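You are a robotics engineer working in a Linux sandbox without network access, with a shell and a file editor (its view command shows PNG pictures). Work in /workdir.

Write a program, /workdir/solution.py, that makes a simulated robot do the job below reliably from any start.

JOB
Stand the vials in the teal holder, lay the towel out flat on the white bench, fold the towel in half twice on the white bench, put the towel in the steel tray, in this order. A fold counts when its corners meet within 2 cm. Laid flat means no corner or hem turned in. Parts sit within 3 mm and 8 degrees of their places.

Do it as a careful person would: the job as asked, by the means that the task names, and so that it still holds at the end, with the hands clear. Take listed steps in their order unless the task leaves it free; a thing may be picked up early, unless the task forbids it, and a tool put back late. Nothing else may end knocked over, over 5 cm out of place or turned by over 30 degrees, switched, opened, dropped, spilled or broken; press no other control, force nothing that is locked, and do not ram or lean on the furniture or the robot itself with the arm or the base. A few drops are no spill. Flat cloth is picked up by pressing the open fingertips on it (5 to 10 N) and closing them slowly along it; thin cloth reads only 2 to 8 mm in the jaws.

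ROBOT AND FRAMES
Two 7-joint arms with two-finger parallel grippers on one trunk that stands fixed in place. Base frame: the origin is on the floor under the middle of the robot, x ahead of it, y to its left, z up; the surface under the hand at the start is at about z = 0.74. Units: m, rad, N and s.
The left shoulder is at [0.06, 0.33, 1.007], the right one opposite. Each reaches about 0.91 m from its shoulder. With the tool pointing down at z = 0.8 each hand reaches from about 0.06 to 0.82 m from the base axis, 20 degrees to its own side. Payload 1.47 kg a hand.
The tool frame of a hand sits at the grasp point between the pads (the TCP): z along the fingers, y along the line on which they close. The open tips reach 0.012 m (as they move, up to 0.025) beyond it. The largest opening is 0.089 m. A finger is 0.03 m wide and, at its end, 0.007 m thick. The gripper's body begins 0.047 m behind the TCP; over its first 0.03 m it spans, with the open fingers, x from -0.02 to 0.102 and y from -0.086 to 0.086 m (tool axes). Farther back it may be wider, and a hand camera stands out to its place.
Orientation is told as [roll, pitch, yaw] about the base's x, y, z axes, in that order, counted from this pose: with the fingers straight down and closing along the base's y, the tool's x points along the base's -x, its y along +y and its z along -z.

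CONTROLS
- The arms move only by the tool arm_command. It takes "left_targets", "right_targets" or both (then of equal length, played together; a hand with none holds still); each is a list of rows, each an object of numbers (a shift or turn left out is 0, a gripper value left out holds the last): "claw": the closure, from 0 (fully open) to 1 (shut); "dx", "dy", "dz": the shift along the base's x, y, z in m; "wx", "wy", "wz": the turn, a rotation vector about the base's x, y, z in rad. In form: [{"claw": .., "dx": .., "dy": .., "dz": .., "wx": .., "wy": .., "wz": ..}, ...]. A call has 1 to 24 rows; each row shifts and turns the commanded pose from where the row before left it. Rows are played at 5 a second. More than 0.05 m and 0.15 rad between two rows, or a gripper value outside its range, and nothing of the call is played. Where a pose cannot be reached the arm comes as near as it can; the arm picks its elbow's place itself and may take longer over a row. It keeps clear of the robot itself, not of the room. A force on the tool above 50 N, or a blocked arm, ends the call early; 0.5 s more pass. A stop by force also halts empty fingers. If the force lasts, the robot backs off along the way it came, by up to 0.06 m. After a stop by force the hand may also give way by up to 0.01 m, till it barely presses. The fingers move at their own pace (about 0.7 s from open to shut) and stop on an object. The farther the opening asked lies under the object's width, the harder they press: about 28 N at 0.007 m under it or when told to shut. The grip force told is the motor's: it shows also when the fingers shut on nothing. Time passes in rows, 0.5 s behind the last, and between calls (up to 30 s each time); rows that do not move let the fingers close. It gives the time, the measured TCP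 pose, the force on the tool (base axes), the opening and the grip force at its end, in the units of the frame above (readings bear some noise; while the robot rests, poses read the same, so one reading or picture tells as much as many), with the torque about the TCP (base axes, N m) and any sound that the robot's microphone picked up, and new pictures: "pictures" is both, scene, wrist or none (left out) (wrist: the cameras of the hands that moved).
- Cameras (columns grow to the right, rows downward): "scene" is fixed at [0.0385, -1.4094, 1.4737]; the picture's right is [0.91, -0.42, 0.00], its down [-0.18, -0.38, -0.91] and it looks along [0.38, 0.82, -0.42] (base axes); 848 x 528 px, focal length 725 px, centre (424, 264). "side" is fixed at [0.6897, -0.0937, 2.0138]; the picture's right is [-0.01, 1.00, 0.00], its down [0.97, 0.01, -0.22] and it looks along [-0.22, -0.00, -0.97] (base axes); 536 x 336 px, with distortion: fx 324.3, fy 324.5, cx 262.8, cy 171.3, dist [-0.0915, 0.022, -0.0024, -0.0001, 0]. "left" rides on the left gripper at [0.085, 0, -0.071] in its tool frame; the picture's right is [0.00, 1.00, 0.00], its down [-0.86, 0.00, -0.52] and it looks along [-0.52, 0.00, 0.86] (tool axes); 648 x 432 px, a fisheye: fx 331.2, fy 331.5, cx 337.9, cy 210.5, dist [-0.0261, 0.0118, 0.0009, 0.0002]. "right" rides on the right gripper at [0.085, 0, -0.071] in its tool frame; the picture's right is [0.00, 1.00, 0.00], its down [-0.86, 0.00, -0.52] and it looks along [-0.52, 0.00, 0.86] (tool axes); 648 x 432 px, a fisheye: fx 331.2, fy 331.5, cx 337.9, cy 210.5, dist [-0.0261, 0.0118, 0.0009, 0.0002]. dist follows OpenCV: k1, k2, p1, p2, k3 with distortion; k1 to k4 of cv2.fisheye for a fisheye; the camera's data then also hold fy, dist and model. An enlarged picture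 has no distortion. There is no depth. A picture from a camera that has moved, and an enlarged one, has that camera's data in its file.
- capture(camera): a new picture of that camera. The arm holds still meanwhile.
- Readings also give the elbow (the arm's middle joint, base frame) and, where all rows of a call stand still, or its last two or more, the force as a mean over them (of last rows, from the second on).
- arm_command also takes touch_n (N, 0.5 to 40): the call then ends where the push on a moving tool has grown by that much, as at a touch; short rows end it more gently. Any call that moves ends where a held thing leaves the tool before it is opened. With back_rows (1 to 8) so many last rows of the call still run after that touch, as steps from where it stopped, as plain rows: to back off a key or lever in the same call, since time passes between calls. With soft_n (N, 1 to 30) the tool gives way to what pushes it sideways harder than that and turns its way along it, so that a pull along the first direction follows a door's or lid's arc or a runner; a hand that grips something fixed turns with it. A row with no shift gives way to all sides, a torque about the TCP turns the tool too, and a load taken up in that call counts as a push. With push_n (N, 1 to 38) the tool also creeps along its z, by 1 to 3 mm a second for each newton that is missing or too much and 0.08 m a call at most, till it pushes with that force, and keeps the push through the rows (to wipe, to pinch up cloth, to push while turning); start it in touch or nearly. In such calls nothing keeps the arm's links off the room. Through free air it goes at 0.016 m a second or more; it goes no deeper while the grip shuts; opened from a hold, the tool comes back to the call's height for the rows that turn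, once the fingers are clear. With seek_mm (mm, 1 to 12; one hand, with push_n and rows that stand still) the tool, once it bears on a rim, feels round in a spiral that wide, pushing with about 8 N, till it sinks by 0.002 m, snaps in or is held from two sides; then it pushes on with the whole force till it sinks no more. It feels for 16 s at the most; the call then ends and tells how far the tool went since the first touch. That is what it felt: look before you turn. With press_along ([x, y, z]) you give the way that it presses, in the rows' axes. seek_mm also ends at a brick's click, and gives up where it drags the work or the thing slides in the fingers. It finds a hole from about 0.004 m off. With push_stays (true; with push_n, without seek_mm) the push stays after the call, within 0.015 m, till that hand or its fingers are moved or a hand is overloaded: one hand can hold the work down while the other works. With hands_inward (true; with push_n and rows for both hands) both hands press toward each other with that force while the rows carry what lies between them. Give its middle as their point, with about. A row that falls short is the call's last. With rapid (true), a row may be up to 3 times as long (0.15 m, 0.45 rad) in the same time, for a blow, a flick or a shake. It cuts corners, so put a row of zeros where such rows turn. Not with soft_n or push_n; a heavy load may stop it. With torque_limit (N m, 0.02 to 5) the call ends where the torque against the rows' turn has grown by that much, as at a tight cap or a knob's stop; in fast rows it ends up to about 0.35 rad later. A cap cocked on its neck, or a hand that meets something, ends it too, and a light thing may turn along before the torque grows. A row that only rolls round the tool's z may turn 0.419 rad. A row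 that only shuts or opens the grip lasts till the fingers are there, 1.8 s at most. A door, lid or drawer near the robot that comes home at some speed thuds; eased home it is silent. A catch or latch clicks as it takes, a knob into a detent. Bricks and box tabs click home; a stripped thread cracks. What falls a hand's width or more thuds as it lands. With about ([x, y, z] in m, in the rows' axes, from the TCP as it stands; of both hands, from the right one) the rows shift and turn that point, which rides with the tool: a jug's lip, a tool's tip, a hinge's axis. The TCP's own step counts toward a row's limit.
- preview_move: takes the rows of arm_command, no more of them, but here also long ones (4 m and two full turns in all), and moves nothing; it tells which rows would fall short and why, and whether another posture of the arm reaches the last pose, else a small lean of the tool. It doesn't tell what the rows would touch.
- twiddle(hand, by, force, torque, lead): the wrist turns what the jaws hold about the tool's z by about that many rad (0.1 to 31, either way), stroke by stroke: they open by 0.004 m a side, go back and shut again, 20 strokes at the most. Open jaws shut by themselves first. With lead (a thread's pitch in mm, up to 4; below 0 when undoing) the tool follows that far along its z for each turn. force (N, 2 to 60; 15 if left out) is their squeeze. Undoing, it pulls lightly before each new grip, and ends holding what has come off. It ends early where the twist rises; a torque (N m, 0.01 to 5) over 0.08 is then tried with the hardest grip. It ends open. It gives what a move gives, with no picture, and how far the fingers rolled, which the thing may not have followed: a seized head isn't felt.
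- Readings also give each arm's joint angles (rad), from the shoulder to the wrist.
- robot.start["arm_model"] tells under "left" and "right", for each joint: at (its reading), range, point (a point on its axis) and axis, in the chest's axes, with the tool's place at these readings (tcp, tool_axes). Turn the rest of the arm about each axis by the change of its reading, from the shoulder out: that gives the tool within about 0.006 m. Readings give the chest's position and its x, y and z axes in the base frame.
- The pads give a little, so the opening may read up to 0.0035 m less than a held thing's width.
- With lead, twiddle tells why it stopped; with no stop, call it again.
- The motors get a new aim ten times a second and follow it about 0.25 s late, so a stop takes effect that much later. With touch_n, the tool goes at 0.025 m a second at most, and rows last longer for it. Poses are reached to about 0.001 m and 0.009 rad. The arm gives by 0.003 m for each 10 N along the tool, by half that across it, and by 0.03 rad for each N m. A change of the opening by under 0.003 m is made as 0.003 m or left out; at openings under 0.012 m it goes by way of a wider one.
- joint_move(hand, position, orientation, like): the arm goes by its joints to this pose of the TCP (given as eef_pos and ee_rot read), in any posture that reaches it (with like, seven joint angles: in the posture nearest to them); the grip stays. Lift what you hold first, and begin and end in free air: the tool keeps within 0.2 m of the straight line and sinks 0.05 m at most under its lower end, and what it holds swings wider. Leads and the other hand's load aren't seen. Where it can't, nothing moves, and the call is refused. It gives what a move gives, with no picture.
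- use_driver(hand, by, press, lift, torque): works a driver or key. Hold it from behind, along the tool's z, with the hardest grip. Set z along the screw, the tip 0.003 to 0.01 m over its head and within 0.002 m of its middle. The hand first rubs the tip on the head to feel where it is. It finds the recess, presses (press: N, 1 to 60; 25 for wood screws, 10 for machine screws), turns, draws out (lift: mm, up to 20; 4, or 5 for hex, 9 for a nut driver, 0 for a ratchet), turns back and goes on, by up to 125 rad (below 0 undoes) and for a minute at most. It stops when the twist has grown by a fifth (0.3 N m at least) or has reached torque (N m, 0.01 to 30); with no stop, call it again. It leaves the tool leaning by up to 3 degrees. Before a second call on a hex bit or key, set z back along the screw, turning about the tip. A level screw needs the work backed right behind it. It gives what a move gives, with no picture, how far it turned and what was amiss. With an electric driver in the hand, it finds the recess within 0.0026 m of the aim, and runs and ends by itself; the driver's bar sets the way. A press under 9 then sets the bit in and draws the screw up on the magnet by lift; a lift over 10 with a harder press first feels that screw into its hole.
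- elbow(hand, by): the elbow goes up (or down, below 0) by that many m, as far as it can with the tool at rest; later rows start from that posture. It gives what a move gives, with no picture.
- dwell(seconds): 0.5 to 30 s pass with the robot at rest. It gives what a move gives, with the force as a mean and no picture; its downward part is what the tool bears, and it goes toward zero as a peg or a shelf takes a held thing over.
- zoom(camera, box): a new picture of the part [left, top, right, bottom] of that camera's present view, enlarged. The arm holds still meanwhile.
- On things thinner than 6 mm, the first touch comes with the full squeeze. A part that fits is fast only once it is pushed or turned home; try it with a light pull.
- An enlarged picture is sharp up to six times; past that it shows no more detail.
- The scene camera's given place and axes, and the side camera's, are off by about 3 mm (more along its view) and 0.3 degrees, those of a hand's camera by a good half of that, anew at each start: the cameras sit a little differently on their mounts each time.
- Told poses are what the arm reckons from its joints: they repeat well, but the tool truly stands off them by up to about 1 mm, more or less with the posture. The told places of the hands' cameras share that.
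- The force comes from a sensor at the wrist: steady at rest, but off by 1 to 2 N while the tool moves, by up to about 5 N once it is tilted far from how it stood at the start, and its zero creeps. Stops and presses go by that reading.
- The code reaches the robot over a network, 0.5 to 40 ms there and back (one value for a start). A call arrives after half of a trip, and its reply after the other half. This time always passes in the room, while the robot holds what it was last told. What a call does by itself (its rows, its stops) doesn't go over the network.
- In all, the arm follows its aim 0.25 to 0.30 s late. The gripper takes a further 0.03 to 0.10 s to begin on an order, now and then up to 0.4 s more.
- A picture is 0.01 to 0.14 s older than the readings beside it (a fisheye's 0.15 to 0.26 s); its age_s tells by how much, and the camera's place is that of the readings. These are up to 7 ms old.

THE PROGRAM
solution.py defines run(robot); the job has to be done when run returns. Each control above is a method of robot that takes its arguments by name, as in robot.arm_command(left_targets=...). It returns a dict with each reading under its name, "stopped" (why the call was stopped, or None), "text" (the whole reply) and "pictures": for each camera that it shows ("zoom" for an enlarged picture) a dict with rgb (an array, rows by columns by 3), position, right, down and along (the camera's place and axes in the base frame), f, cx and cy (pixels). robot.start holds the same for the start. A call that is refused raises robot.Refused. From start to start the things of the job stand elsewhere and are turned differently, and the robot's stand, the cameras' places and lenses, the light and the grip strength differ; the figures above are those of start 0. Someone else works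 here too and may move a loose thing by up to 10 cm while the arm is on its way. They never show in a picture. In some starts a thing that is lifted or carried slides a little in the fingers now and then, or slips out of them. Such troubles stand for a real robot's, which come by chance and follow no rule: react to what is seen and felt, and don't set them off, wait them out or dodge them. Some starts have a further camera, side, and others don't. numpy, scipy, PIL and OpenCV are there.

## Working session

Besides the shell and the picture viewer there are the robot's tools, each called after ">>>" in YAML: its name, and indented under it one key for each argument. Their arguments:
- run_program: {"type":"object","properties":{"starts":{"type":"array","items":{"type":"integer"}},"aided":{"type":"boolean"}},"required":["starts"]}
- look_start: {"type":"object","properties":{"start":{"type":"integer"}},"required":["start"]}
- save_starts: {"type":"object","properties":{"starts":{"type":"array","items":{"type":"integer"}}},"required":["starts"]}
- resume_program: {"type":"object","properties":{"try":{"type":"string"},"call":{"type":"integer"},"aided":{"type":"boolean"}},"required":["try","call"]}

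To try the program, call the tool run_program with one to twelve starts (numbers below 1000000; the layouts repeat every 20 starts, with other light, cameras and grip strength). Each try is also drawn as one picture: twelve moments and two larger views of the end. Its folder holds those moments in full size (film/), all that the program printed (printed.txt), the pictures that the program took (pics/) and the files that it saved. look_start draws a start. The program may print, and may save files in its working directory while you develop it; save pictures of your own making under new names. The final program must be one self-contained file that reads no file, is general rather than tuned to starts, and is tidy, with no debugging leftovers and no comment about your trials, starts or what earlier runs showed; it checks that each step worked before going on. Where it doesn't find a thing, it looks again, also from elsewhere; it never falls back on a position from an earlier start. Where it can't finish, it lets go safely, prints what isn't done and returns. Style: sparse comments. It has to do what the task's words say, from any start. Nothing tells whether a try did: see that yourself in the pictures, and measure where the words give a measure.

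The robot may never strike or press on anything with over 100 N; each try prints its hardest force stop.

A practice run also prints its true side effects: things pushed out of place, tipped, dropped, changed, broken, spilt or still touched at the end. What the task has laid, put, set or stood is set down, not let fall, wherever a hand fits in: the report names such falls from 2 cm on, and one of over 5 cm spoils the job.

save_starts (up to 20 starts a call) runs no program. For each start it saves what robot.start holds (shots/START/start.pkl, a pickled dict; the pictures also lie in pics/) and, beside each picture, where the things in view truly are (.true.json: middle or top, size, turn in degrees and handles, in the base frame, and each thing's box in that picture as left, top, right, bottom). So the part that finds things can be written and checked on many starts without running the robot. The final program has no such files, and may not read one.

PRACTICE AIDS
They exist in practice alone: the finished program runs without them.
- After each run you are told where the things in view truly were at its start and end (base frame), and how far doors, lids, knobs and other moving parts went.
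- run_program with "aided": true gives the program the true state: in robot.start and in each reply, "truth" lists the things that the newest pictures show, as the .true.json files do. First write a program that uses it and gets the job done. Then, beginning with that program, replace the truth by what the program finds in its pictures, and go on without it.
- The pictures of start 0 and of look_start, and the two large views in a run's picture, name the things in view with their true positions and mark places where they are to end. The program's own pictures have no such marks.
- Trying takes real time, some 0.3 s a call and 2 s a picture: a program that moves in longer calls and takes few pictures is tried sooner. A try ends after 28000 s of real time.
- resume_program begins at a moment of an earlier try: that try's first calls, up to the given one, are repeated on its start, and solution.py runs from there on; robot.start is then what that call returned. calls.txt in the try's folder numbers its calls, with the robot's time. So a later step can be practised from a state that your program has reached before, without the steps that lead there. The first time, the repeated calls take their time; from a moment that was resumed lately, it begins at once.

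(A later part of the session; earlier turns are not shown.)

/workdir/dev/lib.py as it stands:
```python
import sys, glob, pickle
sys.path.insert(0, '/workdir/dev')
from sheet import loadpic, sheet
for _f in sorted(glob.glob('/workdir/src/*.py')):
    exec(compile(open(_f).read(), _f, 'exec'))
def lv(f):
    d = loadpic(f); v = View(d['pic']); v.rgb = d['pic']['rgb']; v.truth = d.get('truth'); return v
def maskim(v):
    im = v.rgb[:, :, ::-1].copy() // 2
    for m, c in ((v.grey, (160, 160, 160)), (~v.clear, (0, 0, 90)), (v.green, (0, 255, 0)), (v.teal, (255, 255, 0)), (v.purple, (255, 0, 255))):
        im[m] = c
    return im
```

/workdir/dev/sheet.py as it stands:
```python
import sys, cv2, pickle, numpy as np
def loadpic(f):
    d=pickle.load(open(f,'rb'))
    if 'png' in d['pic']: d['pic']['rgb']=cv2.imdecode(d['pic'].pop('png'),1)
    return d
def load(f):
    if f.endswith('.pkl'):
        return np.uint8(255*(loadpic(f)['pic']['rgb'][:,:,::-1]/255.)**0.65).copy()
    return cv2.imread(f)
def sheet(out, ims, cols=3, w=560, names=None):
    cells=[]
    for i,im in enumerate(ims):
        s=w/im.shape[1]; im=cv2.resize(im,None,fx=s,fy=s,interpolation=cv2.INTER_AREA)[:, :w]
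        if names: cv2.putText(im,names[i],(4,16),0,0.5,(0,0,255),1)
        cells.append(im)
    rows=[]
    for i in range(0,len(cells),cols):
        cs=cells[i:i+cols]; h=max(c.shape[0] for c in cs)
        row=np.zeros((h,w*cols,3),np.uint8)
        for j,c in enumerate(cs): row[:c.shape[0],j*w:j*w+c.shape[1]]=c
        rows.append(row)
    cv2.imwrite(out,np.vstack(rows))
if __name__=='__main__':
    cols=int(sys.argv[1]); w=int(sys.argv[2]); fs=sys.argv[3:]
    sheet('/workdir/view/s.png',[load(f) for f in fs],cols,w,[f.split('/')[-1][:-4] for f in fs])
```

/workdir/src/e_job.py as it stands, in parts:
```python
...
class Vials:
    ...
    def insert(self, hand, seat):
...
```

```bash
cd /workdir && sed -n '/== fold_once/,$p' runs/056_start360/log.txt | cut -c1-330
```

```text
  # == fold_once
  # strip place [0.49 0.01] [1. 0.]
52 arm_command 2s t=90.7 R n9 [0.5017,-0.1504,1.1397] r[0.0,0.0,-1.56] F[-0.3,-0.1,0.1] w0.0155 g0 j7 -1.20 
53 arm_command 3s t=93.1 L n9 [0.4957,0.1664,0.8474] r[-0.0,0.01,-1.58] F[-0.5,-0.4,0.1] w0.0397 g0 j7 1.88 R n9 [0.4945,-0.1632,0.8483] r[0.0,0.0,-1.57] F[-0.3,-0.1,0.1] w0.0397 g0 j7 -1.27 
54 capture 2s {'camera': 'left'} [[0.329,-0.176,0.741],[0.67,-0.177,0.745],[0.672,0.18,0.741],[0.336,0.181,0.741]] open 0.95 top 0.756
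  # middle [-0.009500000000000001, -0.0030000000000000027] 0.0005000000000000004
  # take left [0.4946 0.1789] [0.4946 0.1794] 4.71 [ 0. -0.]
55 capture 2s {'camera': 'right'} [[0.329,-0.176,0.741],[0.67,-0.177,0.745],[0.672,0.18,0.741],[0.336,0.181,0.741]] open 0.95 top 0.756
  # middle [-0.003500000000000003, -0.0050000000000000044] -0.0005000000000000004
  # take right [ 0.4948 -0.1757] [ 0.4948 -0.1752] -1.57 [-0.  0.]
56 arm_command 3s t=94.8 L n5 [0.4954,0.1658,0.766] r[0.01,-0.01,-1.57] F[-0.6,0.0,3.8] w0.0399 g0 j7 1.81 R n5 [0.4954,-0.1614,0.7657] r[0.0,0.0,-1.57] F[-1.1,0.0,4.2] w0.0397 g1 j7 -1.35 
57 arm_command 2s t=95.5 L n1 [0.4955,0.1658,0.7659] r[0.01,-0.01,-1.57] F[-1.5,0.6,8.4] w0.0399 g1 j7 1.81 R n1 [0.4959,-0.1612,0.766] r[0.0,0.0,-1.57] F[-1.6,-0.5,8.1] w0.0399 g0 j7 -1.35 
58 arm_command 4s t=96.7 L n1 [0.4966,0.1652,0.7667] r[0.0,-0.01,-1.57] F[-1.3,-0.7,10.0] w0.0244 g1 j7 1.81 R n1 [0.4967,-0.1608,0.767] r[0.0,0.0,-1.57] F[-0.7,-0.7,9.3] w0.0244 g0 j7 -1.34 
59 arm_command 18s t=102.3 L n1 [0.4968,0.1653,0.7667] r[0.01,-0.01,-1.57] F[-0.6,-0.4,9.3] w0.0107 g0 j7 1.81 R n1 [0.4968,-0.1606,0.767] r[0.0,0.01,-1.57] F[-1.8,-0.6,9.6] w0.0115 g0 j7 -1.35 
60 arm_command 27s t=107.8 L n1 [0.4963,0.1656,0.7663] r[0.0,-0.01,-1.57] F[-1.7,-0.2,9.4] w0.0032 g4 j7 1.81 R n1 [0.4957,-0.1608,0.7666] r[0.01,0.01,-1.57] F[-1.5,0.4,8.8] w0.0027 g5 j7 -1.34 
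61 arm_command 8s t=109.2 L n4 [0.4941,0.1662,0.7979] r[0.0,-0.01,-1.57] F[-0.3,-0.4,0.0] w0.0027 g4 j7 1.84 R n4 [0.4947,-0.1619,0.7969] r[0.0,0.0,-1.57] F[-0.2,0.2,-0.1] w0.0027 g5 j7 -1.31 
  # widths [0.0027, 0.0027]
62 arm_command 31s t=114.6 L n24 [0.6493,0.0383,0.956] r[-0.0,0.0,-2.96] F[0.2,0.1,0.4] w0.0027 g4 j7 0.60 R n24 [0.329,-0.0199,0.9562] r[-0.01,-0.01,-2.97] F[-0.3,0.0,0.0] w0.0027 g5 j7 0.67 
63 arm_command 5s t=115.5 L n2 [0.6518,0.0109,0.9566] r[-0.0,0.0,-3.14] F[-0.3,0.1,0.3] w0.0027 g4 j7 0.48 R n2 [0.3257,0.0095,0.9561] r[-0.01,-0.01,-3.14] F[-0.2,-0.1,0.1] w0.0027 g5 j7 0.89 
64 arm_command 3s t=116.3 L n1 [0.6537,0.0111,0.9558] r[0.01,0.02,-3.14] F[-0.4,0.0,-0.1] w0.0027 g4 j7 0.47 R n1 [0.3235,0.0097,0.9561] r[-0.01,-0.01,3.14] F[0.1,-0.1,-0.2] w0.0027 g5 j7 0.89 {'touch_n': 2.5}
  # apart 0.3299362210253455 [-0.4  0.  -0.1] [ 0.1 -0.1 -0.2] 0.0027 0.0027
65 arm_command 29s t=121.7 L n24 [0.6508,-0.0243,0.8323] r[-0.21,0.1,3.13] F[-0.5,0.4,0.5] w0.0027 g4 j7 0.65 R n24 [0.3241,-0.0282,0.8306] r[-0.28,-0.01,-3.14] F[-0.4,-0.2,-0.2] w0.0027 g5 j7 0.38 
66 arm_command 12s t=123.5 L n6 [0.6471,-0.0702,0.77] r[-0.27,0.26,3.1] F[-0.6,0.4,0.6] w0.0027 g4 j7 0.81 R n6 [0.3241,-0.0755,0.7689] r[-0.43,-0.0,3.14] F[-0.5,-0.2,0.2] w0.0027 g5 j7 -0.50 
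67 arm_command 4s t=124.5 R n1 [0.3241,-0.0755,0.7689] r[-0.43,-0.0,3.14] F[-0.6,-0.2,0.1] w0.0141 g0 j7 -0.50 
68 arm_command 9s t=126.6 L n6 [0.6468,-0.0696,0.8799] r[-0.27,0.26,3.1] F[-0.2,0.5,1.0] w0.0181 g0 j7 0.75 
69 arm_command 14s t=130.2 L n15 [0.4871,0.1113,1.1386] r[-0.0,0.0,-1.57] F[0.0,-0.2,0.5] w0.0147 g0 j7 2.03 
70 capture 3s {'camera': 'left'} [[0.31,0.098,0.743],[0.308,0.096,0.741],[0.665,0.098,0.741],[0.668,0.099,0.742]] open 0.51 top 0.754
  # strip [array([0.31 , 0.098]), array([0.6695, 0.0995]), array([ 0.6685, -0.079 ])]
  #   TRUE n70 open 0.51 top 0.754 [[0.31, 0.098, 0.743], [0.308, 0.096, 0.741], [0.665, 0.098, 0.741], [0.668, 0.099, 0.742]] d [3, 3, 355, 357, 358, 360]
  # == fold_again
71 arm_command 4s t=131.2 R n1 [0.3241,-0.0754,0.7689] r[-0.43,-0.0,3.14] F[-0.7,-0.1,0.0] w0.0023 g28 j7 -0.49 
72 arm_command 5s t=132.5 L n4 [0.399,0.1319,1.0027] r[-0.0,0.0,-1.57] F[-0.2,0.2,0.0] w0.0147 g0 j7 2.20 
73 arm_command 9s t=134.9 L n9 [0.3989,0.1319,1.0024] r[-0.01,0.0,1.57] F[-0.2,-0.2,0.2] w0.0147 g0 j7 -0.76 
74 arm_command 7s t=136.7 L n6 [0.2991,0.08,0.9026] r[-0.81,0.01,1.57] F[-0.1,0.1,0.6] w0.0800 g0 j7 0.47 
75 arm_command 12s t=138.6 R n7 [0.3422,-0.0868,0.8063] r[-1.06,-0.01,-2.88] F[-1.2,0.0,-0.4] w0.0023 g28 j7 -1.17 
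76 arm_command 9s t=140.6 L n7 [0.3193,-0.0435,0.7887] r[-0.81,0.01,1.57] F[-0.3,0.0,0.6] w0.0800 g0 j7 0.92 
77 arm_command 14s t=143.9 L n14 [0.3577,-0.0084,0.7842] r[-0.8,0.0,1.57] F[0.1,0.1,0.8] w0.0800 g0 j7 0.95 
78 arm_command 11s t=146.3 L n9 [0.3518,0.0313,0.7843] r[-0.8,0.0,1.57] F[0.3,0.2,0.6] w0.0800 g0 j7 1.01 R n9 [0.3277,-0.0812,0.7858] r[-0.71,-0.01,-3.14] F[-1.0,-0.2,0.0] w0.0023 g28 j7 -0.92 
79 arm_command 6s t=147.7 L n11 [0.351,0.0409,0.7842] r[-0.8,0.0,1.57] F[0.0,-0.2,0.6] w0.0800 g0 j7 1.03 {'touch_n': 3.0} !! stopped in row 4 (left hand): the force on the tool changed by as much as was asked; the commanded pose now lies on the row's line,as far along as the tool got
80 arm_command 22s t=154.2 L n6 [0.3108,0.0408,0.7939] r[-0.8,0.0,1.57] F[0.0,0.1,0.6] w0.0199 g0 j7 1.00 
81 arm_command 5s t=155.4 L n3 [0.3016,0.0809,0.9032] r[-0.8,0.01,1.57] F[0.2,0.7,0.6] w0.0800 g0 j7 0.47 
82 arm_command 7s t=157.2 R n6 [0.3421,-0.0863,0.805] r[-1.06,-0.01,-2.89] F[-1.4,-0.2,-0.7] w0.0023 g28 j7 -1.18 
83 arm_command 7s t=159.1 L n7 [0.3218,-0.0445,0.7898] r[-0.8,0.0,1.58] F[0.1,0.1,0.8] w0.0800 g0 j7 0.91 
84 arm_command 13s t=162.5 L n14 [0.3602,-0.0103,0.785] r[-0.8,0.0,1.58] F[-0.1,0.2,0.7] w0.0800 g0 j7 0.94 
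85 arm_command 12s t=164.9 L n9 [0.3545,0.0303,0.7844] r[-0.8,0.0,1.58] F[0.0,0.2,0.7] w0.0800 g0 j7 1.01 R n9 [0.3273,-0.0807,0.7859] r[-0.71,-0.01,-3.14] F[-1.1,-0.5,-0.1] w0.0023 g28 j7 -0.93 
86 arm_command 10s t=167.6 L n11 [0.3495,0.0805,0.7848] r[-0.8,0.0,1.58] F[0.0,0.3,0.5] w0.0800 g0 j7 1.07 {'touch_n': 3.0}
87 zoom 2s {'camera': 'left','box': [138,135,538,385]} [[0.315,0.09,0.765],[0.317,0.093,0.762],[0.66,0.1,0.741],[0.662,0.101,0.742]] open 0.5 top 0.776
  #   peek scooped 87 [0.08, 0.0023]
  #   TRUE n87 open 0.50 top 0.776 [[0.315, 0.09, 0.765], [0.317, 0.093, 0.762], [0.66, 0.1, 0.741], [0.662, 0.101, 0.742]] d [2, 5, 344, 346, 346, 348]
88 arm_command 8s t=169.9 L n8 [0.3147,0.0805,0.7629] r[-0.8,0.01,1.58] F[0.4,0.4,0.9] w0.0023 g28 j7 1.20 
  # widths [0.0023, 0.0023]
89 arm_command 17s t=173.4 L n15 [0.4877,0.0823,0.8779] r[0.03,0.0,1.57] F[-0.2,-2.3,0.2] w0.0023 g28 j7 -1.16 R n15 [0.4893,-0.0787,0.8799] r[0.13,-0.7,1.36] F[-1.2,1.8,0.0] w0.0023 g28 j7 1.25 
90 capture 2s {'camera': 'left'} [[0.488,0.09,0.881],[0.487,0.094,0.878],[0.658,0.1,0.741],[0.66,0.101,0.742]] open 0.3 top 0.881
  # far [0.6695 0.0995] [0.6615 0.1   ]
  #   TRUE n90 open 0.30 top 0.881 [[0.488, 0.09, 0.881], [0.487, 0.094, 0.878], [0.658, 0.1, 0.741], [0.66, 0.101, 0.742]] d [2, 5, 219, 220, 220, 221]
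91 arm_command 15s t=176.5 L n12 [0.64,0.0852,0.7803] r[0.2,0.0,1.57] F[-0.3,-0.7,5.2] w0.0027 g28 j7 -1.39 R n12 [0.645,-0.0753,0.7693] r[0.69,-0.01,0.0] F[-1.6,0.9,2.1] w0.0023 g28 j7 2.58 
92 zoom 2s {'camera': 'left','box': [138,135,538,385]} [[0.641,0.093,0.783],[0.64,0.097,0.781],[0.665,0.098,0.741],[0.668,0.098,0.743]] open 0.26 top 0.783
  #   peek turned 92 [0.0027, 0.0023]
  #   TRUE n92 open 0.26 top 0.783 [[0.641, 0.093, 0.783], [0.64, 0.097, 0.781], [0.665, 0.098, 0.741], [0.668, 0.098, 0.743]] d [4, 5, 47, 47, 49, 49]
93 arm_command 12s t=180.2 L n9 [0.638,0.086,0.8753] r[0.2,0.0,1.57] F[-0.2,0.0,-0.1] w0.0397 g0 j7 -1.35 R n9 [0.6433,-0.106,0.8674] r[0.69,-0.01,-0.01] F[-1.2,-0.5,-0.3] w0.0137 g0 j7 2.70 
94 arm_command 6s t=184.2 L n16 [0.5804,0.1601,1.1399] r[-0.0,0.01,1.66] F[-0.3,0.0,0.4] w0.0155 g0 j7 -1.27 R n16 [0.5785,-0.141,1.1371] r[-0.01,-0.01,1.57] F[-0.4,-0.1,0.1] w0.0164 g0 j7 1.85 
95 arm_command 4s t=186.6 L n9 [0.5804,0.1592,1.1401] r[0.0,-0.0,-1.56] F[-0.5,-0.4,0.6] w0.0155 g0 j7 1.68 
96 arm_command 1s t=187.5 L n2 [0.5804,0.1594,1.1398] r[0.0,-0.0,-1.57] F[-0.1,-0.1,0.2] w0.0155 g0 j7 1.67 R n2 [0.5786,-0.1414,1.1369] r[-0.01,-0.01,1.57] F[-0.7,-0.1,0.0] w0.0164 g0 j7 1.85 
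97 joint_move 2s t=189.4 L n0 [0.5802,0.1596,1.1398] r[-0.0,-0.0,-1.57] F[0.1,-0.5,0.7] w0.0155 g0 j7 1.88 R n0 [0.5786,-0.1413,1.1369] r[-0.01,-0.01,1.57] F[-0.5,-0.2,-0.1] w0.0164 g0 j7 1.85 {'hand': 'left','position': [0.5803742111383727,0.159627346985901,1.1400000000000001],'orientation': [0.0,0.0,-1.5707963267948966],'like'
98 capture 3s {'camera': 'left'} [[0.68,0.085,0.748],[0.67,0.092,0.754],[0.673,0.09,0.741],[0.676,0.092,0.743]] open 0.26 top 0.757
99 capture 2s {'camera': 'right'} [[0.68,0.085,0.748],[0.67,0.092,0.754],[0.673,0.09,0.741],[0.676,0.092,0.743]] open 0.26 top 0.757
  # cloth share 0.250 whole 1 ragged 0.002 sides [0.179 0.178 0.182 0.177] missing [0.004 0.002 0.005 0.003] quad [[0.489, -0.078], [0.668, -0.086], [0.679, 0.091], [0.497, 0.099]]
  #   TRUE n99 open 0.26 top 0.757 [[0.68, 0.085, 0.748], [0.67, 0.092, 0.754], [0.673, 0.09, 0.741], [0.676, 0.092, 0.743]] d [4, 9, 11, 13, 13, 14]
100 zoom 2s {'camera': 'scene','box': [343,200,496,328]} [[0.68,0.085,0.748],[0.67,0.092,0.754],[0.673,0.09,0.741],[0.676,0.092,0.743]] open 0.26 top 0.757
  #   peek lying 100 [0.0155, 0.0164]
  #   TRUE n100 open 0.26 top 0.757 [[0.68, 0.085, 0.748], [0.67, 0.092, 0.754], [0.673, 0.09, 0.741], [0.676, 0.092, 0.743]] d [4, 9, 11, 13, 13, 14]
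  # == stow
101 arm_command 2s t=192.1 L n9 [0.5019,0.0823,0.8515] r[0.1,0.0,-1.61] F[0.1,-0.1,0.6] w0.0397 g0 j7 2.13 R n9 [0.4935,-0.0632,0.8476] r[-0.11,-0.01,1.53] F[-0.3,-0.3,0.2] w0.0397 g0 j7 2.17 
102 capture 2s {'camera': 'left'} [[0.68,0.085,0.748],[0.67,0.092,0.754],[0.673,0.09,0.741],[0.676,0.092,0.743]] open 0.26 top 0.757
  # take left [0.4972 0.0985] [0.4973 0.1   ] 4.67 [ 0.0999 -0.0046]
103 capture 2s {'camera': 'right'} [[0.68,0.085,0.748],[0.67,0.092,0.754],[0.673,0.09,0.741],[0.676,0.092,0.743]] open 0.26 top 0.757
  # take right [ 0.489  -0.0781] [ 0.49   -0.0777] -4.76 [ 0.0999 -0.0046]
104 arm_command 4s t=193.8 L n5 [0.5032,0.0837,0.7668] r[0.1,-0.0,-1.62] F[-0.3,0.3,2.6] w0.0397 g0 j7 2.14 R n5 [0.4969,-0.0621,0.7669] r[-0.1,0.0,1.52] F[-0.6,-1.1,2.8] w0.0397 g0 j7 2.15 
105 arm_command 4s t=194.6 L n1 [0.5033,0.0837,0.7666] r[0.1,-0.0,-1.62] F[-1.4,1.1,6.2] w0.0399 g0 j7 2.14 R n1 [0.4972,-0.0621,0.7668] r[-0.1,0.0,1.52] F[-1.8,-1.5,6.4] w0.0397 g1 j7 2.14 
106 arm_command 7s t=195.5 L n1 [0.5042,0.0831,0.7678] r[0.11,-0.0,-1.62] F[1.0,-0.1,6.6] w0.0256 g1 j7 2.15 R n1 [0.4966,-0.0612,0.767] r[-0.1,0.0,1.52] F[-1.8,-0.6,6.6] w0.0252 g1 j7 2.14 
107 arm_command 9s t=196.7 L n1 [0.505,0.083,0.7683] r[0.11,-0.01,-1.62] F[0.9,-0.3,8.2] w0.0132 g3 j7 2.15 R n1 [0.4983,-0.0613,0.7674] r[-0.11,0.0,1.52] F[0.4,-0.9,6.8] w0.0137 g2 j7 2.15 
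108 arm_command 8s t=197.7 L n1 [0.5049,0.0826,0.7683] r[0.11,-0.0,-1.62] F[0.0,-0.3,8.0] w0.0105 g26 j7 2.15 R n1 [0.4981,-0.0608,0.7674] r[-0.11,-0.0,1.52] F[0.0,-0.4,6.8] w0.0036 g12 j7 2.15 
109 arm_command 10s t=199.2 L n4 [0.5025,0.0837,0.7975] r[0.1,0.0,-1.62] F[0.2,-1.5,0.0] w0.0101 g25 j7 2.13 R n4 [0.496,-0.0618,0.7981] r[-0.1,0.0,1.52] F[-0.4,1.4,-0.2] w0.0036 g11 j7 2.16 
110 zoom 2s {'camera': 'left','box': [188,105,488,305]} [[0.663,0.08,0.748],[0.65,0.087,0.754],[0.658,0.085,0.741],[0.661,0.087,0.743]] open 0.23 top 0.792
111 zoom 2s {'camera': 'right','box': [188,105,488,305]} [[0.663,0.08,0.748],[0.65,0.087,0.754],[0.658,0.085,0.741],[0.661,0.087,0.743]] open 0.23 top 0.792
  #   peek lifted 111 [0.0101, 0.0036]
  #   TRUE n111 open 0.23 top 0.792 [[0.663, 0.08, 0.748], [0.65, 0.087, 0.754], [0.658, 0.085, 0.741], [0.661, 0.087, 0.743]] d [4, 9, 10, 15, 16, 16]
  # widths [0.0101, 0.0036]
112 arm_command 40s t=204.7 L n24 [0.4438,-0.2223,0.9998] r[0.07,-0.15,-1.6] F[-0.1,-4.6,-0.4] w0.0101 g26 j7 2.54 R n24 [0.444,-0.3725,1.0006] r[0.01,-0.01,1.55] F[-0.4,4.4,-0.1] w0.0036 g11 j7 1.63 
113 arm_command 12s t=206.2 L n5 [0.42,-0.3368,1.0] r[0.18,-0.34,-1.61] F[0.0,-6.3,0.1] w0.0092 g24 j7 2.68 R n5 [0.4234,-0.4906,1.0008] r[0.01,-0.0,1.57] F[-0.7,5.8,0.1] w0.0036 g11 j7 1.36 
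114 zoom 3s {'camera': 'scene','box': [171,180,490,445]} [[0.431,-0.437,0.767],[0.44,-0.333,0.833],[0.426,-0.333,0.807],[0.402,-0.437,0.769]] open 0.08 top 0.995
  #   peek hang 114 [0.0092, 0.0036]
  #   TRUE n114 open 0.08 top 0.995 [[0.431, -0.437, 0.767], [0.44, -0.333, 0.833], [0.426, -0.333, 0.807], [0.402, -0.437, 0.769]] d [29, 30, 112, 113, 124, 128]
115 capture 2s {'camera': 'right'} [[0.437,-0.435,0.767],[0.445,-0.335,0.833],[0.426,-0.333,0.807],[0.406,-0.436,0.768]] open 0.08 top 0.995
  # tray seen True [ 0.4267 -0.4181] [ 0.4214 -0.4152]
116 arm_command 35s t=211.8 L n24 [0.3822,-0.3407,0.8367] r[0.2,-0.12,-1.58] F[-0.2,-1.9,1.0] w0.0032 g6 j7 2.83 R n24 [0.382,-0.4918,0.8364] r[-0.14,0.0,1.57] F[-0.4,1.2,-0.2] w0.0032 g11 j7 1.30 
117 arm_command 13s t=213.5 L n6 [0.3375,-0.3435,0.7774] r[0.24,-0.02,-1.58] F[0.4,-1.8,3.0] w0.0032 g6 j7 2.94 R n6 [0.3364,-0.4921,0.7758] r[-0.23,0.0,1.57] F[0.1,1.0,2.9] w0.0036 g11 j7 1.08 
118 arm_command 12s t=216.3 L n6 [0.3364,-0.3424,0.8849] r[0.23,-0.01,-1.58] F[0.1,0.1,0.6] w0.0185 g0 j7 2.88 R n6 [0.3368,-0.4924,0.8847] r[-0.23,0.0,1.57] F[-0.8,-0.4,0.0] w0.0176 g0 j7 1.30 
119 arm_command 3s t=219.5 L n9 [0.3949,-0.1153,1.1379] r[-0.01,0.0,-1.58] F[-0.2,-0.3,0.7] w0.0151 g0 j7 2.50 R n9 [0.4189,-0.4521,1.1377] r[0.01,0.01,1.57] F[-0.4,-0.2,-0.2] w0.0176 g0 j7 1.38 
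120 capture 2s {'camera': 'left'} [[0.539,-0.432,0.746],[0.475,-0.323,0.748],[0.481,-0.322,0.745],[0.457,-0.448,0.745]] open 0.29 top 0.78
121 capture 2s {'camera': 'right'} [[0.539,-0.432,0.746],[0.475,-0.323,0.748],[0.481,-0.322,0.745],[0.457,-0.448,0.745]] open 0.29 top 0.78
  # cloth share 0.281 whole 1 ragged 0.036 sides [0.188 0.192 0.205 0.201] missing [0.001 0.019 0.001 0.037] quad [[0.478, -0.336], [0.29, -0.32], [0.337, -0.506], [0.541, -0.527]]
  #   TRUE n121 open 0.29 top 0.780 [[0.539, -0.432, 0.746], [0.475, -0.323, 0.748], [0.481, -0.322, 0.745], [0.457, -0.448, 0.745]] d [7, 84, 124, 126, 126, 128]
122 zoom 1s {'camera': 'scene','box': [189,280,473,517]} [[0.539,-0.432,0.746],[0.475,-0.323,0.748],[0.481,-0.322,0.745],[0.457,-0.448,0.745]] open 0.29 top 0.78
  #   peek lying 122 [0.0151, 0.0176]
  #   TRUE n122 open 0.29 top 0.780 [[0.539, -0.432, 0.746], [0.475, -0.323, 0.748], [0.481, -0.322, 0.745], [0.457, -0.448, 0.745]] d [7, 84, 124, 126, 126, 128]
  # FAILED the towel did not come to lie as it should
  # real 898.9334011077881
```

```bash
cd /workdir && cat > dev/peeks.py <<'E'
# peeks.py kinds cols width dirs : zoom pictures of the given peek kinds (kind[:index])
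import sys, re
sys.path.insert(0, '/workdir/dev')
from sheet import *
kinds = sys.argv[1].split(','); cols = int(sys.argv[2]); w = int(sys.argv[3]); ims = []; names = []
for d in sys.argv[4:]:
    P = re.findall(r'peek (\w+) (\d+)', open(d + '/log.txt').read())
    for k in kinds:
        k, i, back = (k.split(':') + ['0', '0'])[:3]
        ns = [int(n) for kk, n in P if kk == k]
        try:
            n = ns[int(i)] - int(back); ims.append(load('%s/p%03d_zoom.pkl' % (d, n))); names.append('%s:%d %s' % (d.split('start')[-1], n, k))
        except (IndexError, OSError): pass
sheet('/workdir/view/s.png', ims, cols, w, names)
E
python3 dev/peeks.py lying:0 4 470 runs/056*; ls runs/056_start360 | head -30; cat runs/056_start360/calls.txt | sed -n 75,90p
```

```text
calls.txt
film
film.png
log.txt
p002_left.pkl
p003_right.pkl
p007_left.pkl
p008_right.pkl
p011_left.pkl
p012_right.pkl
p029_left.pkl
p030_right.pkl
p033_left.pkl
p034_right.pkl
p050_left.pkl
p051_right.pkl
p054_left.pkl
p055_right.pkl
p070_left.pkl
p087_zoom.pkl
p090_left.pkl
p092_zoom.pkl
p098_left.pkl
p099_right.pkl
p100_zoom.pkl
p102_left.pkl
p103_right.pkl
p110_zoom.pkl
p111_zoom.pkl
p114_zoom.pkl
75 138.6 s arm_command
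76 140.6 s arm_command
77 143.9 s arm_command
78 146.3 s arm_command
79 147.7 s arm_command
80 154.2 s arm_command
81 155.4 s arm_command
82 157.2 s arm_command
83 159.1 s arm_command
84 162.5 s arm_command
85 164.9 s arm_command
86 167.6 s arm_command
87 167.6 s zoom
88 169.9 s arm_command
89 173.4 s arm_command
90 173.4 s capture
```

View /workdir/view/s.png

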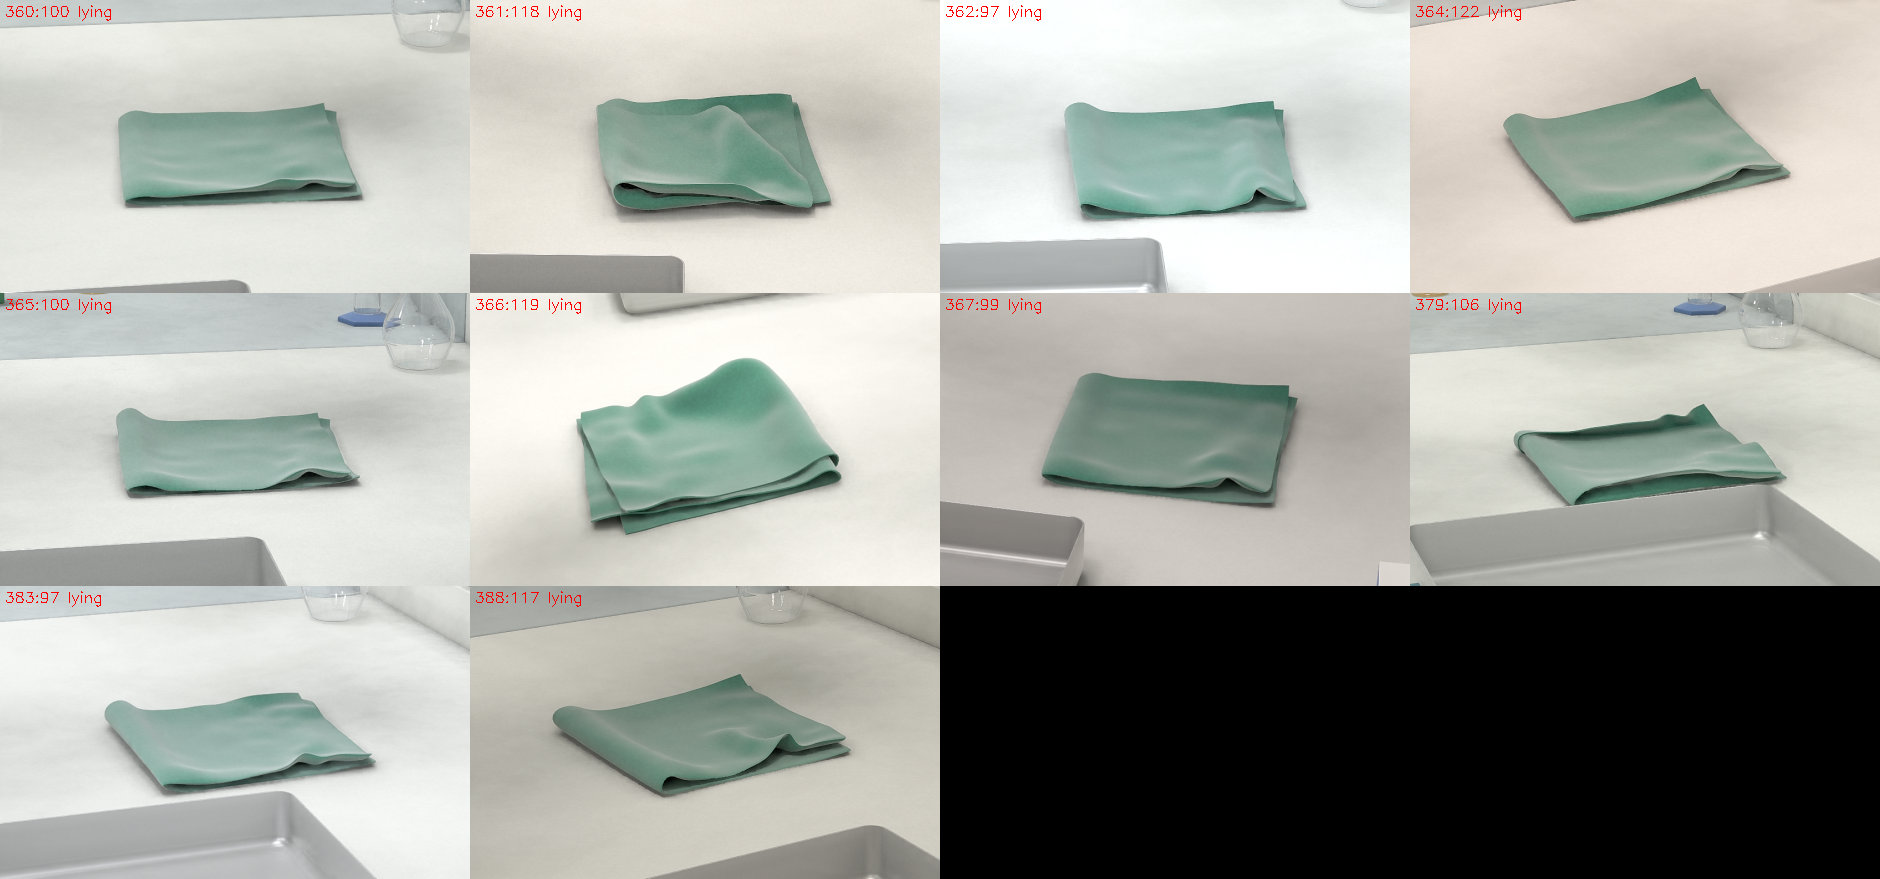

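```bash
cd /workdir && cat runs/056_start360/printed.txt | head -20; for d in runs/056*; do grep -h -B1 "touch_n': 3.0" $d/log.txt | cut -c1-200 | grep -v '^--'; echo; done | head -60
```

```text
78 arm_command 11s t=146.3 L n9 [0.3518,0.0313,0.7843] r[-0.8,0.0,1.57] F[0.3,0.2,0.6] w0.0800 g0 j7 1.01 R n9 [0.3277,-0.0812,0.7858] r[-0.71,-0.01,-3.14] F[-1.0,-0.2,0.0] w0.0023 g28 j7 -0.92 
79 arm_command 6s t=147.7 L n11 [0.351,0.0409,0.7842] r[-0.8,0.0,1.57] F[0.0,-0.2,0.6] w0.0800 g0 j7 1.03 {'touch_n': 3.0} !! stopped in row 4 (left hand): the force on the tool changed by as much as 
85 arm_command 12s t=164.9 L n9 [0.3545,0.0303,0.7844] r[-0.8,0.0,1.58] F[0.0,0.2,0.7] w0.0800 g0 j7 1.01 R n9 [0.3273,-0.0807,0.7859] r[-0.71,-0.01,-3.14] F[-1.1,-0.5,-0.1] w0.0023 g28 j7 -0.93 
86 arm_command 10s t=167.6 L n11 [0.3495,0.0805,0.7848] r[-0.8,0.0,1.58] F[0.0,0.3,0.5] w0.0800 g0 j7 1.07 {'touch_n': 3.0}

96 arm_command 12s t=181.5 L n9 [0.3395,0.0462,0.7846] r[-0.8,0.0,1.54] F[0.2,-0.1,0.0] w0.0804 g0 j7 1.07 R n9 [0.3218,-0.0665,0.7868] r[-0.71,0.02,3.14] F[0.8,0.1,-0.1] w0.0024 g28 j7 -0.96 
97 arm_command 5s t=183.1 L n13 [0.3393,0.0634,0.7843] r[-0.8,0.0,1.54] F[0.0,0.3,1.2] w0.0804 g0 j7 1.09 {'touch_n': 3.0} !! stopped in row 5 (left hand): the force on the tool changed by as much as 
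103 arm_command 10s t=196.2 L n9 [0.3421,0.0444,0.7854] r[-0.8,0.0,1.54] F[0.2,0.1,-0.1] w0.0800 g0 j7 1.04 R n9 [0.3207,-0.0665,0.7856] r[-0.71,0.02,-3.14] F[1.1,0.0,-0.4] w0.0024 g28 j7 -0.97 
104 arm_command 11s t=199.4 L n13 [0.3392,0.1083,0.7853] r[-0.8,0.0,1.54] F[0.3,0.0,-0.3] w0.0800 g0 j7 1.10 {'touch_n': 3.0}

75 arm_command 13s t=146.3 L n9 [0.3495,0.0298,0.7837] r[-0.8,0.01,1.57] F[-1.2,-1.5,2.7] w0.0800 g1 j7 1.02 R n9 [0.327,-0.0828,0.7862] r[-0.7,-0.01,-3.14] F[-0.3,0.1,-0.2] w0.0023 g28 j7 -0.92 
76 arm_command 6s t=147.3 L n11 [0.3487,0.0348,0.7838] r[-0.8,0.01,1.57] F[-0.7,1.2,2.6] w0.0800 g0 j7 1.02 {'touch_n': 3.0} !! stopped in row 3 (left hand): the force on the tool changed by as much a
82 arm_command 12s t=160.2 L n9 [0.3536,0.028,0.7852] r[-0.8,0.0,1.57] F[0.3,0.1,-0.1] w0.0805 g0 j7 1.00 R n9 [0.3262,-0.0828,0.7861] r[-0.71,-0.01,3.14] F[0.3,0.0,-0.4] w0.0023 g28 j7 -0.92 
83 arm_command 9s t=162.9 L n11 [0.3475,0.0787,0.7854] r[-0.8,0.0,1.57] F[0.3,0.1,-0.2] w0.0805 g0 j7 1.07 {'touch_n': 3.0}

101 arm_command 11s t=185.4 L n9 [0.3568,0.0333,0.784] r[-0.8,0.01,1.58] F[-1.0,-0.4,3.0] w0.0800 g0 j7 0.98 R n9 [0.3277,-0.0809,0.7863] r[-0.7,-0.01,-3.14] F[-1.0,-0.9,-0.3] w0.0025 g27 j7 -0.92 
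102 arm_command 4s t=186.3 L n11 [0.3565,0.0347,0.784] r[-0.8,0.0,1.58] F[0.0,0.5,1.4] w0.0795 g0 j7 0.98 {'touch_n': 3.0} !! stopped in row 2 (left hand): the force on the tool changed by as much as 
108 arm_command 10s t=198.9 L n9 [0.3582,0.0297,0.7852] r[-0.81,0.0,1.58] F[0.1,-0.4,-0.5] w0.0805 g0 j7 0.97 R n9 [0.3281,-0.0809,0.7857] r[-0.7,-0.0,-3.14] F[-1.0,-0.9,-0.4] w0.0025 g28 j7 -0.93 
109 arm_command 9s t=201.7 L n11 [0.3525,0.0814,0.7854] r[-0.81,0.0,1.58] F[-0.1,-0.1,-0.1] w0.0805 g0 j7 1.05 {'touch_n': 3.0}

79 arm_command 11s t=150.9 L n9 [0.349,0.0308,0.7844] r[-0.8,0.0,1.56] F[-1.0,-0.5,2.5] w0.0796 g0 j7 0.99 R n9 [0.3245,-0.0807,0.7861] r[-0.71,0.01,-3.14] F[-0.5,0.5,-0.2] w0.0023 g28 j7 -0.95 
80 arm_command 4s t=151.9 L n11 [0.3486,0.0326,0.7842] r[-0.8,-0.0,1.57] F[-0.1,0.3,0.2] w0.0800 g0 j7 0.99 {'touch_n': 3.0} !! stopped in row 2 (left hand): the force on the tool changed by as much a
86 arm_command 12s t=164.8 L n9 [0.3524,0.029,0.7846] r[-0.8,0.0,1.57] F[0.1,0.1,0.1] w0.0800 g0 j7 0.99 R n9 [0.3236,-0.0812,0.7854] r[-0.71,0.01,-3.14] F[-0.3,0.4,-0.2] w0.0023 g28 j7 -0.96 
87 arm_command 11s t=167.5 L n11 [0.3482,0.0843,0.7847] r[-0.8,0.0,1.57] F[0.1,0.0,0.1] w0.0800 g0 j7 1.07 {'touch_n': 3.0}

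97 arm_command 10s t=190.6 L n9 [0.3484,0.032,0.7837] r[-0.81,0.01,1.62] F[-1.8,0.2,2.5] w0.0800 g0 j7 1.02 R n9 [0.3276,-0.0817,0.7847] r[-0.7,-0.04,-3.13] F[-0.4,0.4,-0.3] w0.0025 g28 j7 -0.87 
98 arm_command 4s t=191.6 L n11 [0.3484,0.0333,0.7837] r[-0.81,0.01,1.62] F[-2.3,1.6,2.6] w0.0800 g0 j7 1.02 {'touch_n': 3.0} !! stopped in row 2 (left hand): the force on the tool changed by as much 
104 arm_command 11s t=204.3 L n9 [0.3515,0.0295,0.785] r[-0.81,-0.0,1.62] F[-1.4,1.3,-0.3] w0.0800 g0 j7 0.99 R n9 [0.3276,-0.0811,0.7852] r[-0.71,-0.04,-3.12] F[-0.3,0.2,-0.6] w0.0025 g28 j7 -0.88 
105 arm_command 10s t=207.1 L n11 [0.3435,0.0812,0.7855] r[-0.81,-0.0,1.62] F[-1.1,1.1,0.0] w0.0800 g0 j7 1.06 {'touch_n': 3.0}

77 arm_command 13s t=144.2 L n9 [0.3477,0.0347,0.7828] r[-0.8,0.0,1.57] F[-1.1,-1.7,2.2] w0.0799 g0 j7 1.03 R n9 [0.3276,-0.0766,0.7857] r[-0.71,-0.01,-3.14] F[-1.3,1.7,-2.0] w0.0024 g28 j7 -0.93 
78 arm_command 6s t=145.4 L n10 [0.347,0.0425,0.7833] r[-0.8,0.0,1.57] F[-1.3,0.3,3.2] w0.0797 g0 j7 1.03 {'touch_n': 3.0} !! stopped in row 4 (left hand): the force on the tool changed by as much as 
84 arm_command 11s t=158.0 L n9 [0.3504,0.034,0.785] r[-0.8,0.0,1.58] F[-0.7,-0.5,0.4] w0.0804 g0 j7 1.01 R n9 [0.3275,-0.0769,0.7851] r[-0.71,-0.0,-3.14] F[-1.8,1.5,-2.0] w0.0024 g28 j7 -0.93 
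85 arm_command 10s t=160.6 L n10 [0.3461,0.0812,0.7849] r[-0.8,0.0,1.58] F[-0.7,-0.3,0.1] w0.0804 g0 j7 1.07 {'touch_n': 3.0}



85 arm_command 12s t=165.3 L n9 [0.3439,0.0708,0.7829] r[-0.8,0.0,1.58] F[-1.3,-0.6,3.6] w0.0799 g0 j7 1.05 R n9 [0.3301,-0.0404,0.7861] r[-0.71,-0.0,-3.13] F[0.5,0.7,-0.2] w0.0023 g20 j7 -0.90 
86 arm_command 5s t=166.3 L n10 [0.3432,0.0736,0.7831] r[-0.79,-0.0,1.58] F[-0.9,2.0,2.4] w0.0799 g0 j7 1.04 {'touch_n': 3.0} !! stopped in row 2 (left hand): the force on the tool changed by as much 
92 arm_command 12s t=179.1 L n9 [0.3475,0.0701,0.7858] r[-0.81,-0.0,1.58] F[0.1,0.7,0.3] w0.0799 g0 j7 1.04 R n9 [0.3296,-0.0405,0.7863] r[-0.71,-0.01,-3.13] F[0.6,0.7,0.1] w0.0023 g20 j7 -0.90 
93 arm_command 10s t=181.7 L n10 [0.3432,0.1191,0.7859] r[-0.81,-0.0,1.58] F[-0.2,0.9,0.3] w0.0799 g0 j7 1.11 {'touch_n': 3.0}

76 arm_command 13s t=146.1 L n9 [0.3498,0.0409,0.7832] r[-0.8,0.0,1.57] F[0.3,-1.2,2.2] w0.0800 g0 j7 1.03 R n9 [0.3266,-0.0714,0.7866] r[-0.71,-0.01,-3.14] F[-0.3,-0.1,-0.2] w0.0026 g28 j7 -0.91 
77 arm_command 6s t=147.2 L n11 [0.3484,0.0461,0.7829] r[-0.8,-0.0,1.57] F[0.7,0.7,1.1] w0.0800 g0 j7 1.03 {'touch_n': 3.0} !! stopped in row 3 (left hand): the force on the tool changed by as much as
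83 arm_command 10s t=160.4 L n9 [0.3514,0.039,0.7847] r[-0.81,0.01,1.57] F[1.1,-0.5,-0.4] w0.0800 g0 j7 1.02 R n9 [0.3261,-0.0709,0.786] r[-0.7,-0.01,-3.14] F[-0.1,0.0,0.0] w0.0026 g28 j7 -0.92 
84 arm_command 10s t=163.1 L n11 [0.3461,0.0932,0.7847] r[-0.81,0.01,1.57] F[1.0,-0.3,-0.3] w0.0800 g0 j7 1.09 {'touch_n': 3.0}

96 arm_command 12s t=177.4 L n9 [0.3483,0.0298,0.7842] r[-0.8,0.01,1.57] F[-1.3,-1.0,2.3] w0.0800 g0 j7 1.01 R n9 [0.3249,-0.082,0.7856] r[-0.7,0.0,-3.14] F[-0.2,-1.6,1.7] w0.0024 g28 j7 -0.94 
97 arm_command 6s t=178.9 L n10 [0.3469,0.0456,0.7843] r[-0.8,0.0,1.57] F[-0.2,-0.1,-0.2] w0.0800 g0 j7 1.03 {'touch_n': 3.0} !! stopped in row 5 (left hand): the force on the tool changed by as much 
103 arm_command 11s t=196.0 L n9 [0.3504,0.0294,0.7844] r[-0.8,0.0,1.57] F[-0.4,0.1,-0.2] w0.0804 g0 j7 1.01 R n9 [0.3247,-0.0825,0.7859] r[-0.7,0.01,-3.13] F[-0.5,-1.3,1.5] w0.0024 g28 j7 -0.94 
104 arm_command 10s t=198.5 L n10 [0.3452,0.0801,0.7846] r[-0.8,0.0,1.57] F[-0.1,-0.1,-0.3] w0.0804 g0 j7 1.08 {'touch_n': 3.0}
```

```bash
cd /workdir && sed -n '/== fold_once/,$p' runs/056_start371/log.txt | cut -c1-260 | head -24; COLS=8 python3 dev/story.py runs/056_start361 runs/056_start364 runs/056_start366 runs/056_start388 runs/056_start375
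```

```text
  # == fold_once
  # strip place [0.54 0.01] [1. 0.]
58 arm_command 3s t=97.6 R n9 [0.54,-0.1831,1.1405] r[0.0,-0.0,-1.59] F[0.3,0.0,-0.1] w0.0157 g0 j7 -1.23 
59 arm_command 3s t=99.9 L n9 [0.53,0.1361,0.849] r[0.0,0.0,-1.59] F[0.1,0.0,0.6] w0.0403 g0 j7 1.97 R n9 [0.5215,-0.1954,0.8491] r[0.0,-0.0,-1.59] F[0.1,-0.1,-0.1] w0.0397 g0 j7 -1.18 
60 capture 2s {'camera': 'left'} [[0.364,-0.208,0.748],[0.703,-0.21,0.742],[0.711,0.142,0.741],[0.36,0.146,0.741]] open 0.97 top 0.752
  # middle [None, -0.0030000000000000027] 0.0010000000000000009
  # take left [0.5299 0.1477] [0.53   0.1487] 4.69 [-0.  0.]
61 capture 2s {'camera': 'right'} [[0.364,-0.208,0.748],[0.703,-0.21,0.742],[0.711,0.142,0.741],[0.36,0.146,0.741]] open 0.97 top 0.752
  # middle [0.005999999999999998, -0.023000000000000003] 0.0
  # take right [ 0.5214 -0.2082] None -1.59 [0. 0.]
62 arm_command 1s t=100.8 L n1 [0.5297,0.136,0.8597] r[0.0,0.0,-1.59] F[-0.3,-0.2,-0.3] w0.0403 g0 j7 1.97 R n1 [0.521,-0.1966,0.8602] r[0.0,-0.0,-1.59] F[-0.1,-0.1,-0.2] w0.0397 g0 j7 -1.19 
63 arm_command 2s t=102.8 L n7 [0.5293,0.1191,1.1408] r[-0.0,0.0,-1.57] F[0.0,-0.4,-0.4] w0.0165 g0 j7 2.00 R n7 [0.5294,-0.1814,1.1398] r[-0.0,-0.0,-1.57] F[0.2,-0.2,-0.5] w0.0157 g0 j7 -1.23 
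64 arm_command 3s t=105.1 R n9 [0.5301,-0.1813,1.1399] r[0.0,0.0,1.56] F[0.2,0.2,-0.4] w0.0157 g0 j7 1.91 
65 arm_command 1s t=106.1 L n2 [0.5296,0.1193,1.1401] r[-0.0,0.0,-1.57] F[0.1,-0.3,0.1] w0.0165 g0 j7 2.00 R n2 [0.5299,-0.1811,1.1401] r[0.0,0.0,1.57] F[0.1,0.1,-0.3] w0.0157 g0 j7 1.90 
66 capture 2s {'camera': 'left'} [[0.364,-0.208,0.748],[0.703,-0.21,0.742],[0.711,0.142,0.741],[0.36,0.146,0.741]] open 0.97 top 0.752
67 capture 1s {'camera': 'right'} [[0.364,-0.208,0.748],[0.703,-0.21,0.742],[0.711,0.142,0.741],[0.36,0.146,0.741]] open 0.97 top 0.752
  # cloth share 0.960 whole 1 ragged 0.004 sides [0.357 0.342 0.356 0.351] missing [0.005 0.006 0.002 0.002] quad [[0.358, 0.15], [0.357, -0.206], [0.699, -0.211], [0.709, 0.144]]
  #   TRUE n67 open 0.97 top 0.752 [[0.364, -0.208, 0.748], [0.703, -0.21, 0.742], [0.711, 0.142, 0.741], [0.36, 0.146, 0.741]] d [339, 351, 352, 354, 493, 494]
68 arm_command 2s t=108.7 R n9 [0.5299,-0.1812,1.1401] r[0.0,0.0,-1.59] F[0.2,0.0,-0.3] w0.0157 g0 j7 -1.22 
69 arm_command 3s t=111.0 L n9 [0.5292,0.1339,0.8485] r[-0.01,0.01,-1.6] F[0.2,-0.2,0.1] w0.0400 g0 j7 1.97 R n9 [0.5213,-0.1961,0.8482] r[0.0,0.0,-1.6] F[0.0,0.2,0.1] w0.0397 g0 j7 -1.18 
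70 capture 2s {'camera': 'left'} [[0.364,-0.208,0.748],[0.703,-0.21,0.742],[0.711,0.142,0.741],[0.36,0.146,0.741]] open 0.97 top 0.752
  # middle [None, -0.0015000000000000013] 0.0014999999999999944
  # take left [0.5299 0.1474] [0.53   0.1489] 4.69 [-0.  0.]
71 capture 2s {'camera': 'right'} [[0.364,-0.208,0.748],[0.703,-0.21,0.742],[0.711,0.142,0.741],[0.36,0.146,0.741]] open 0.97 top 0.752
```

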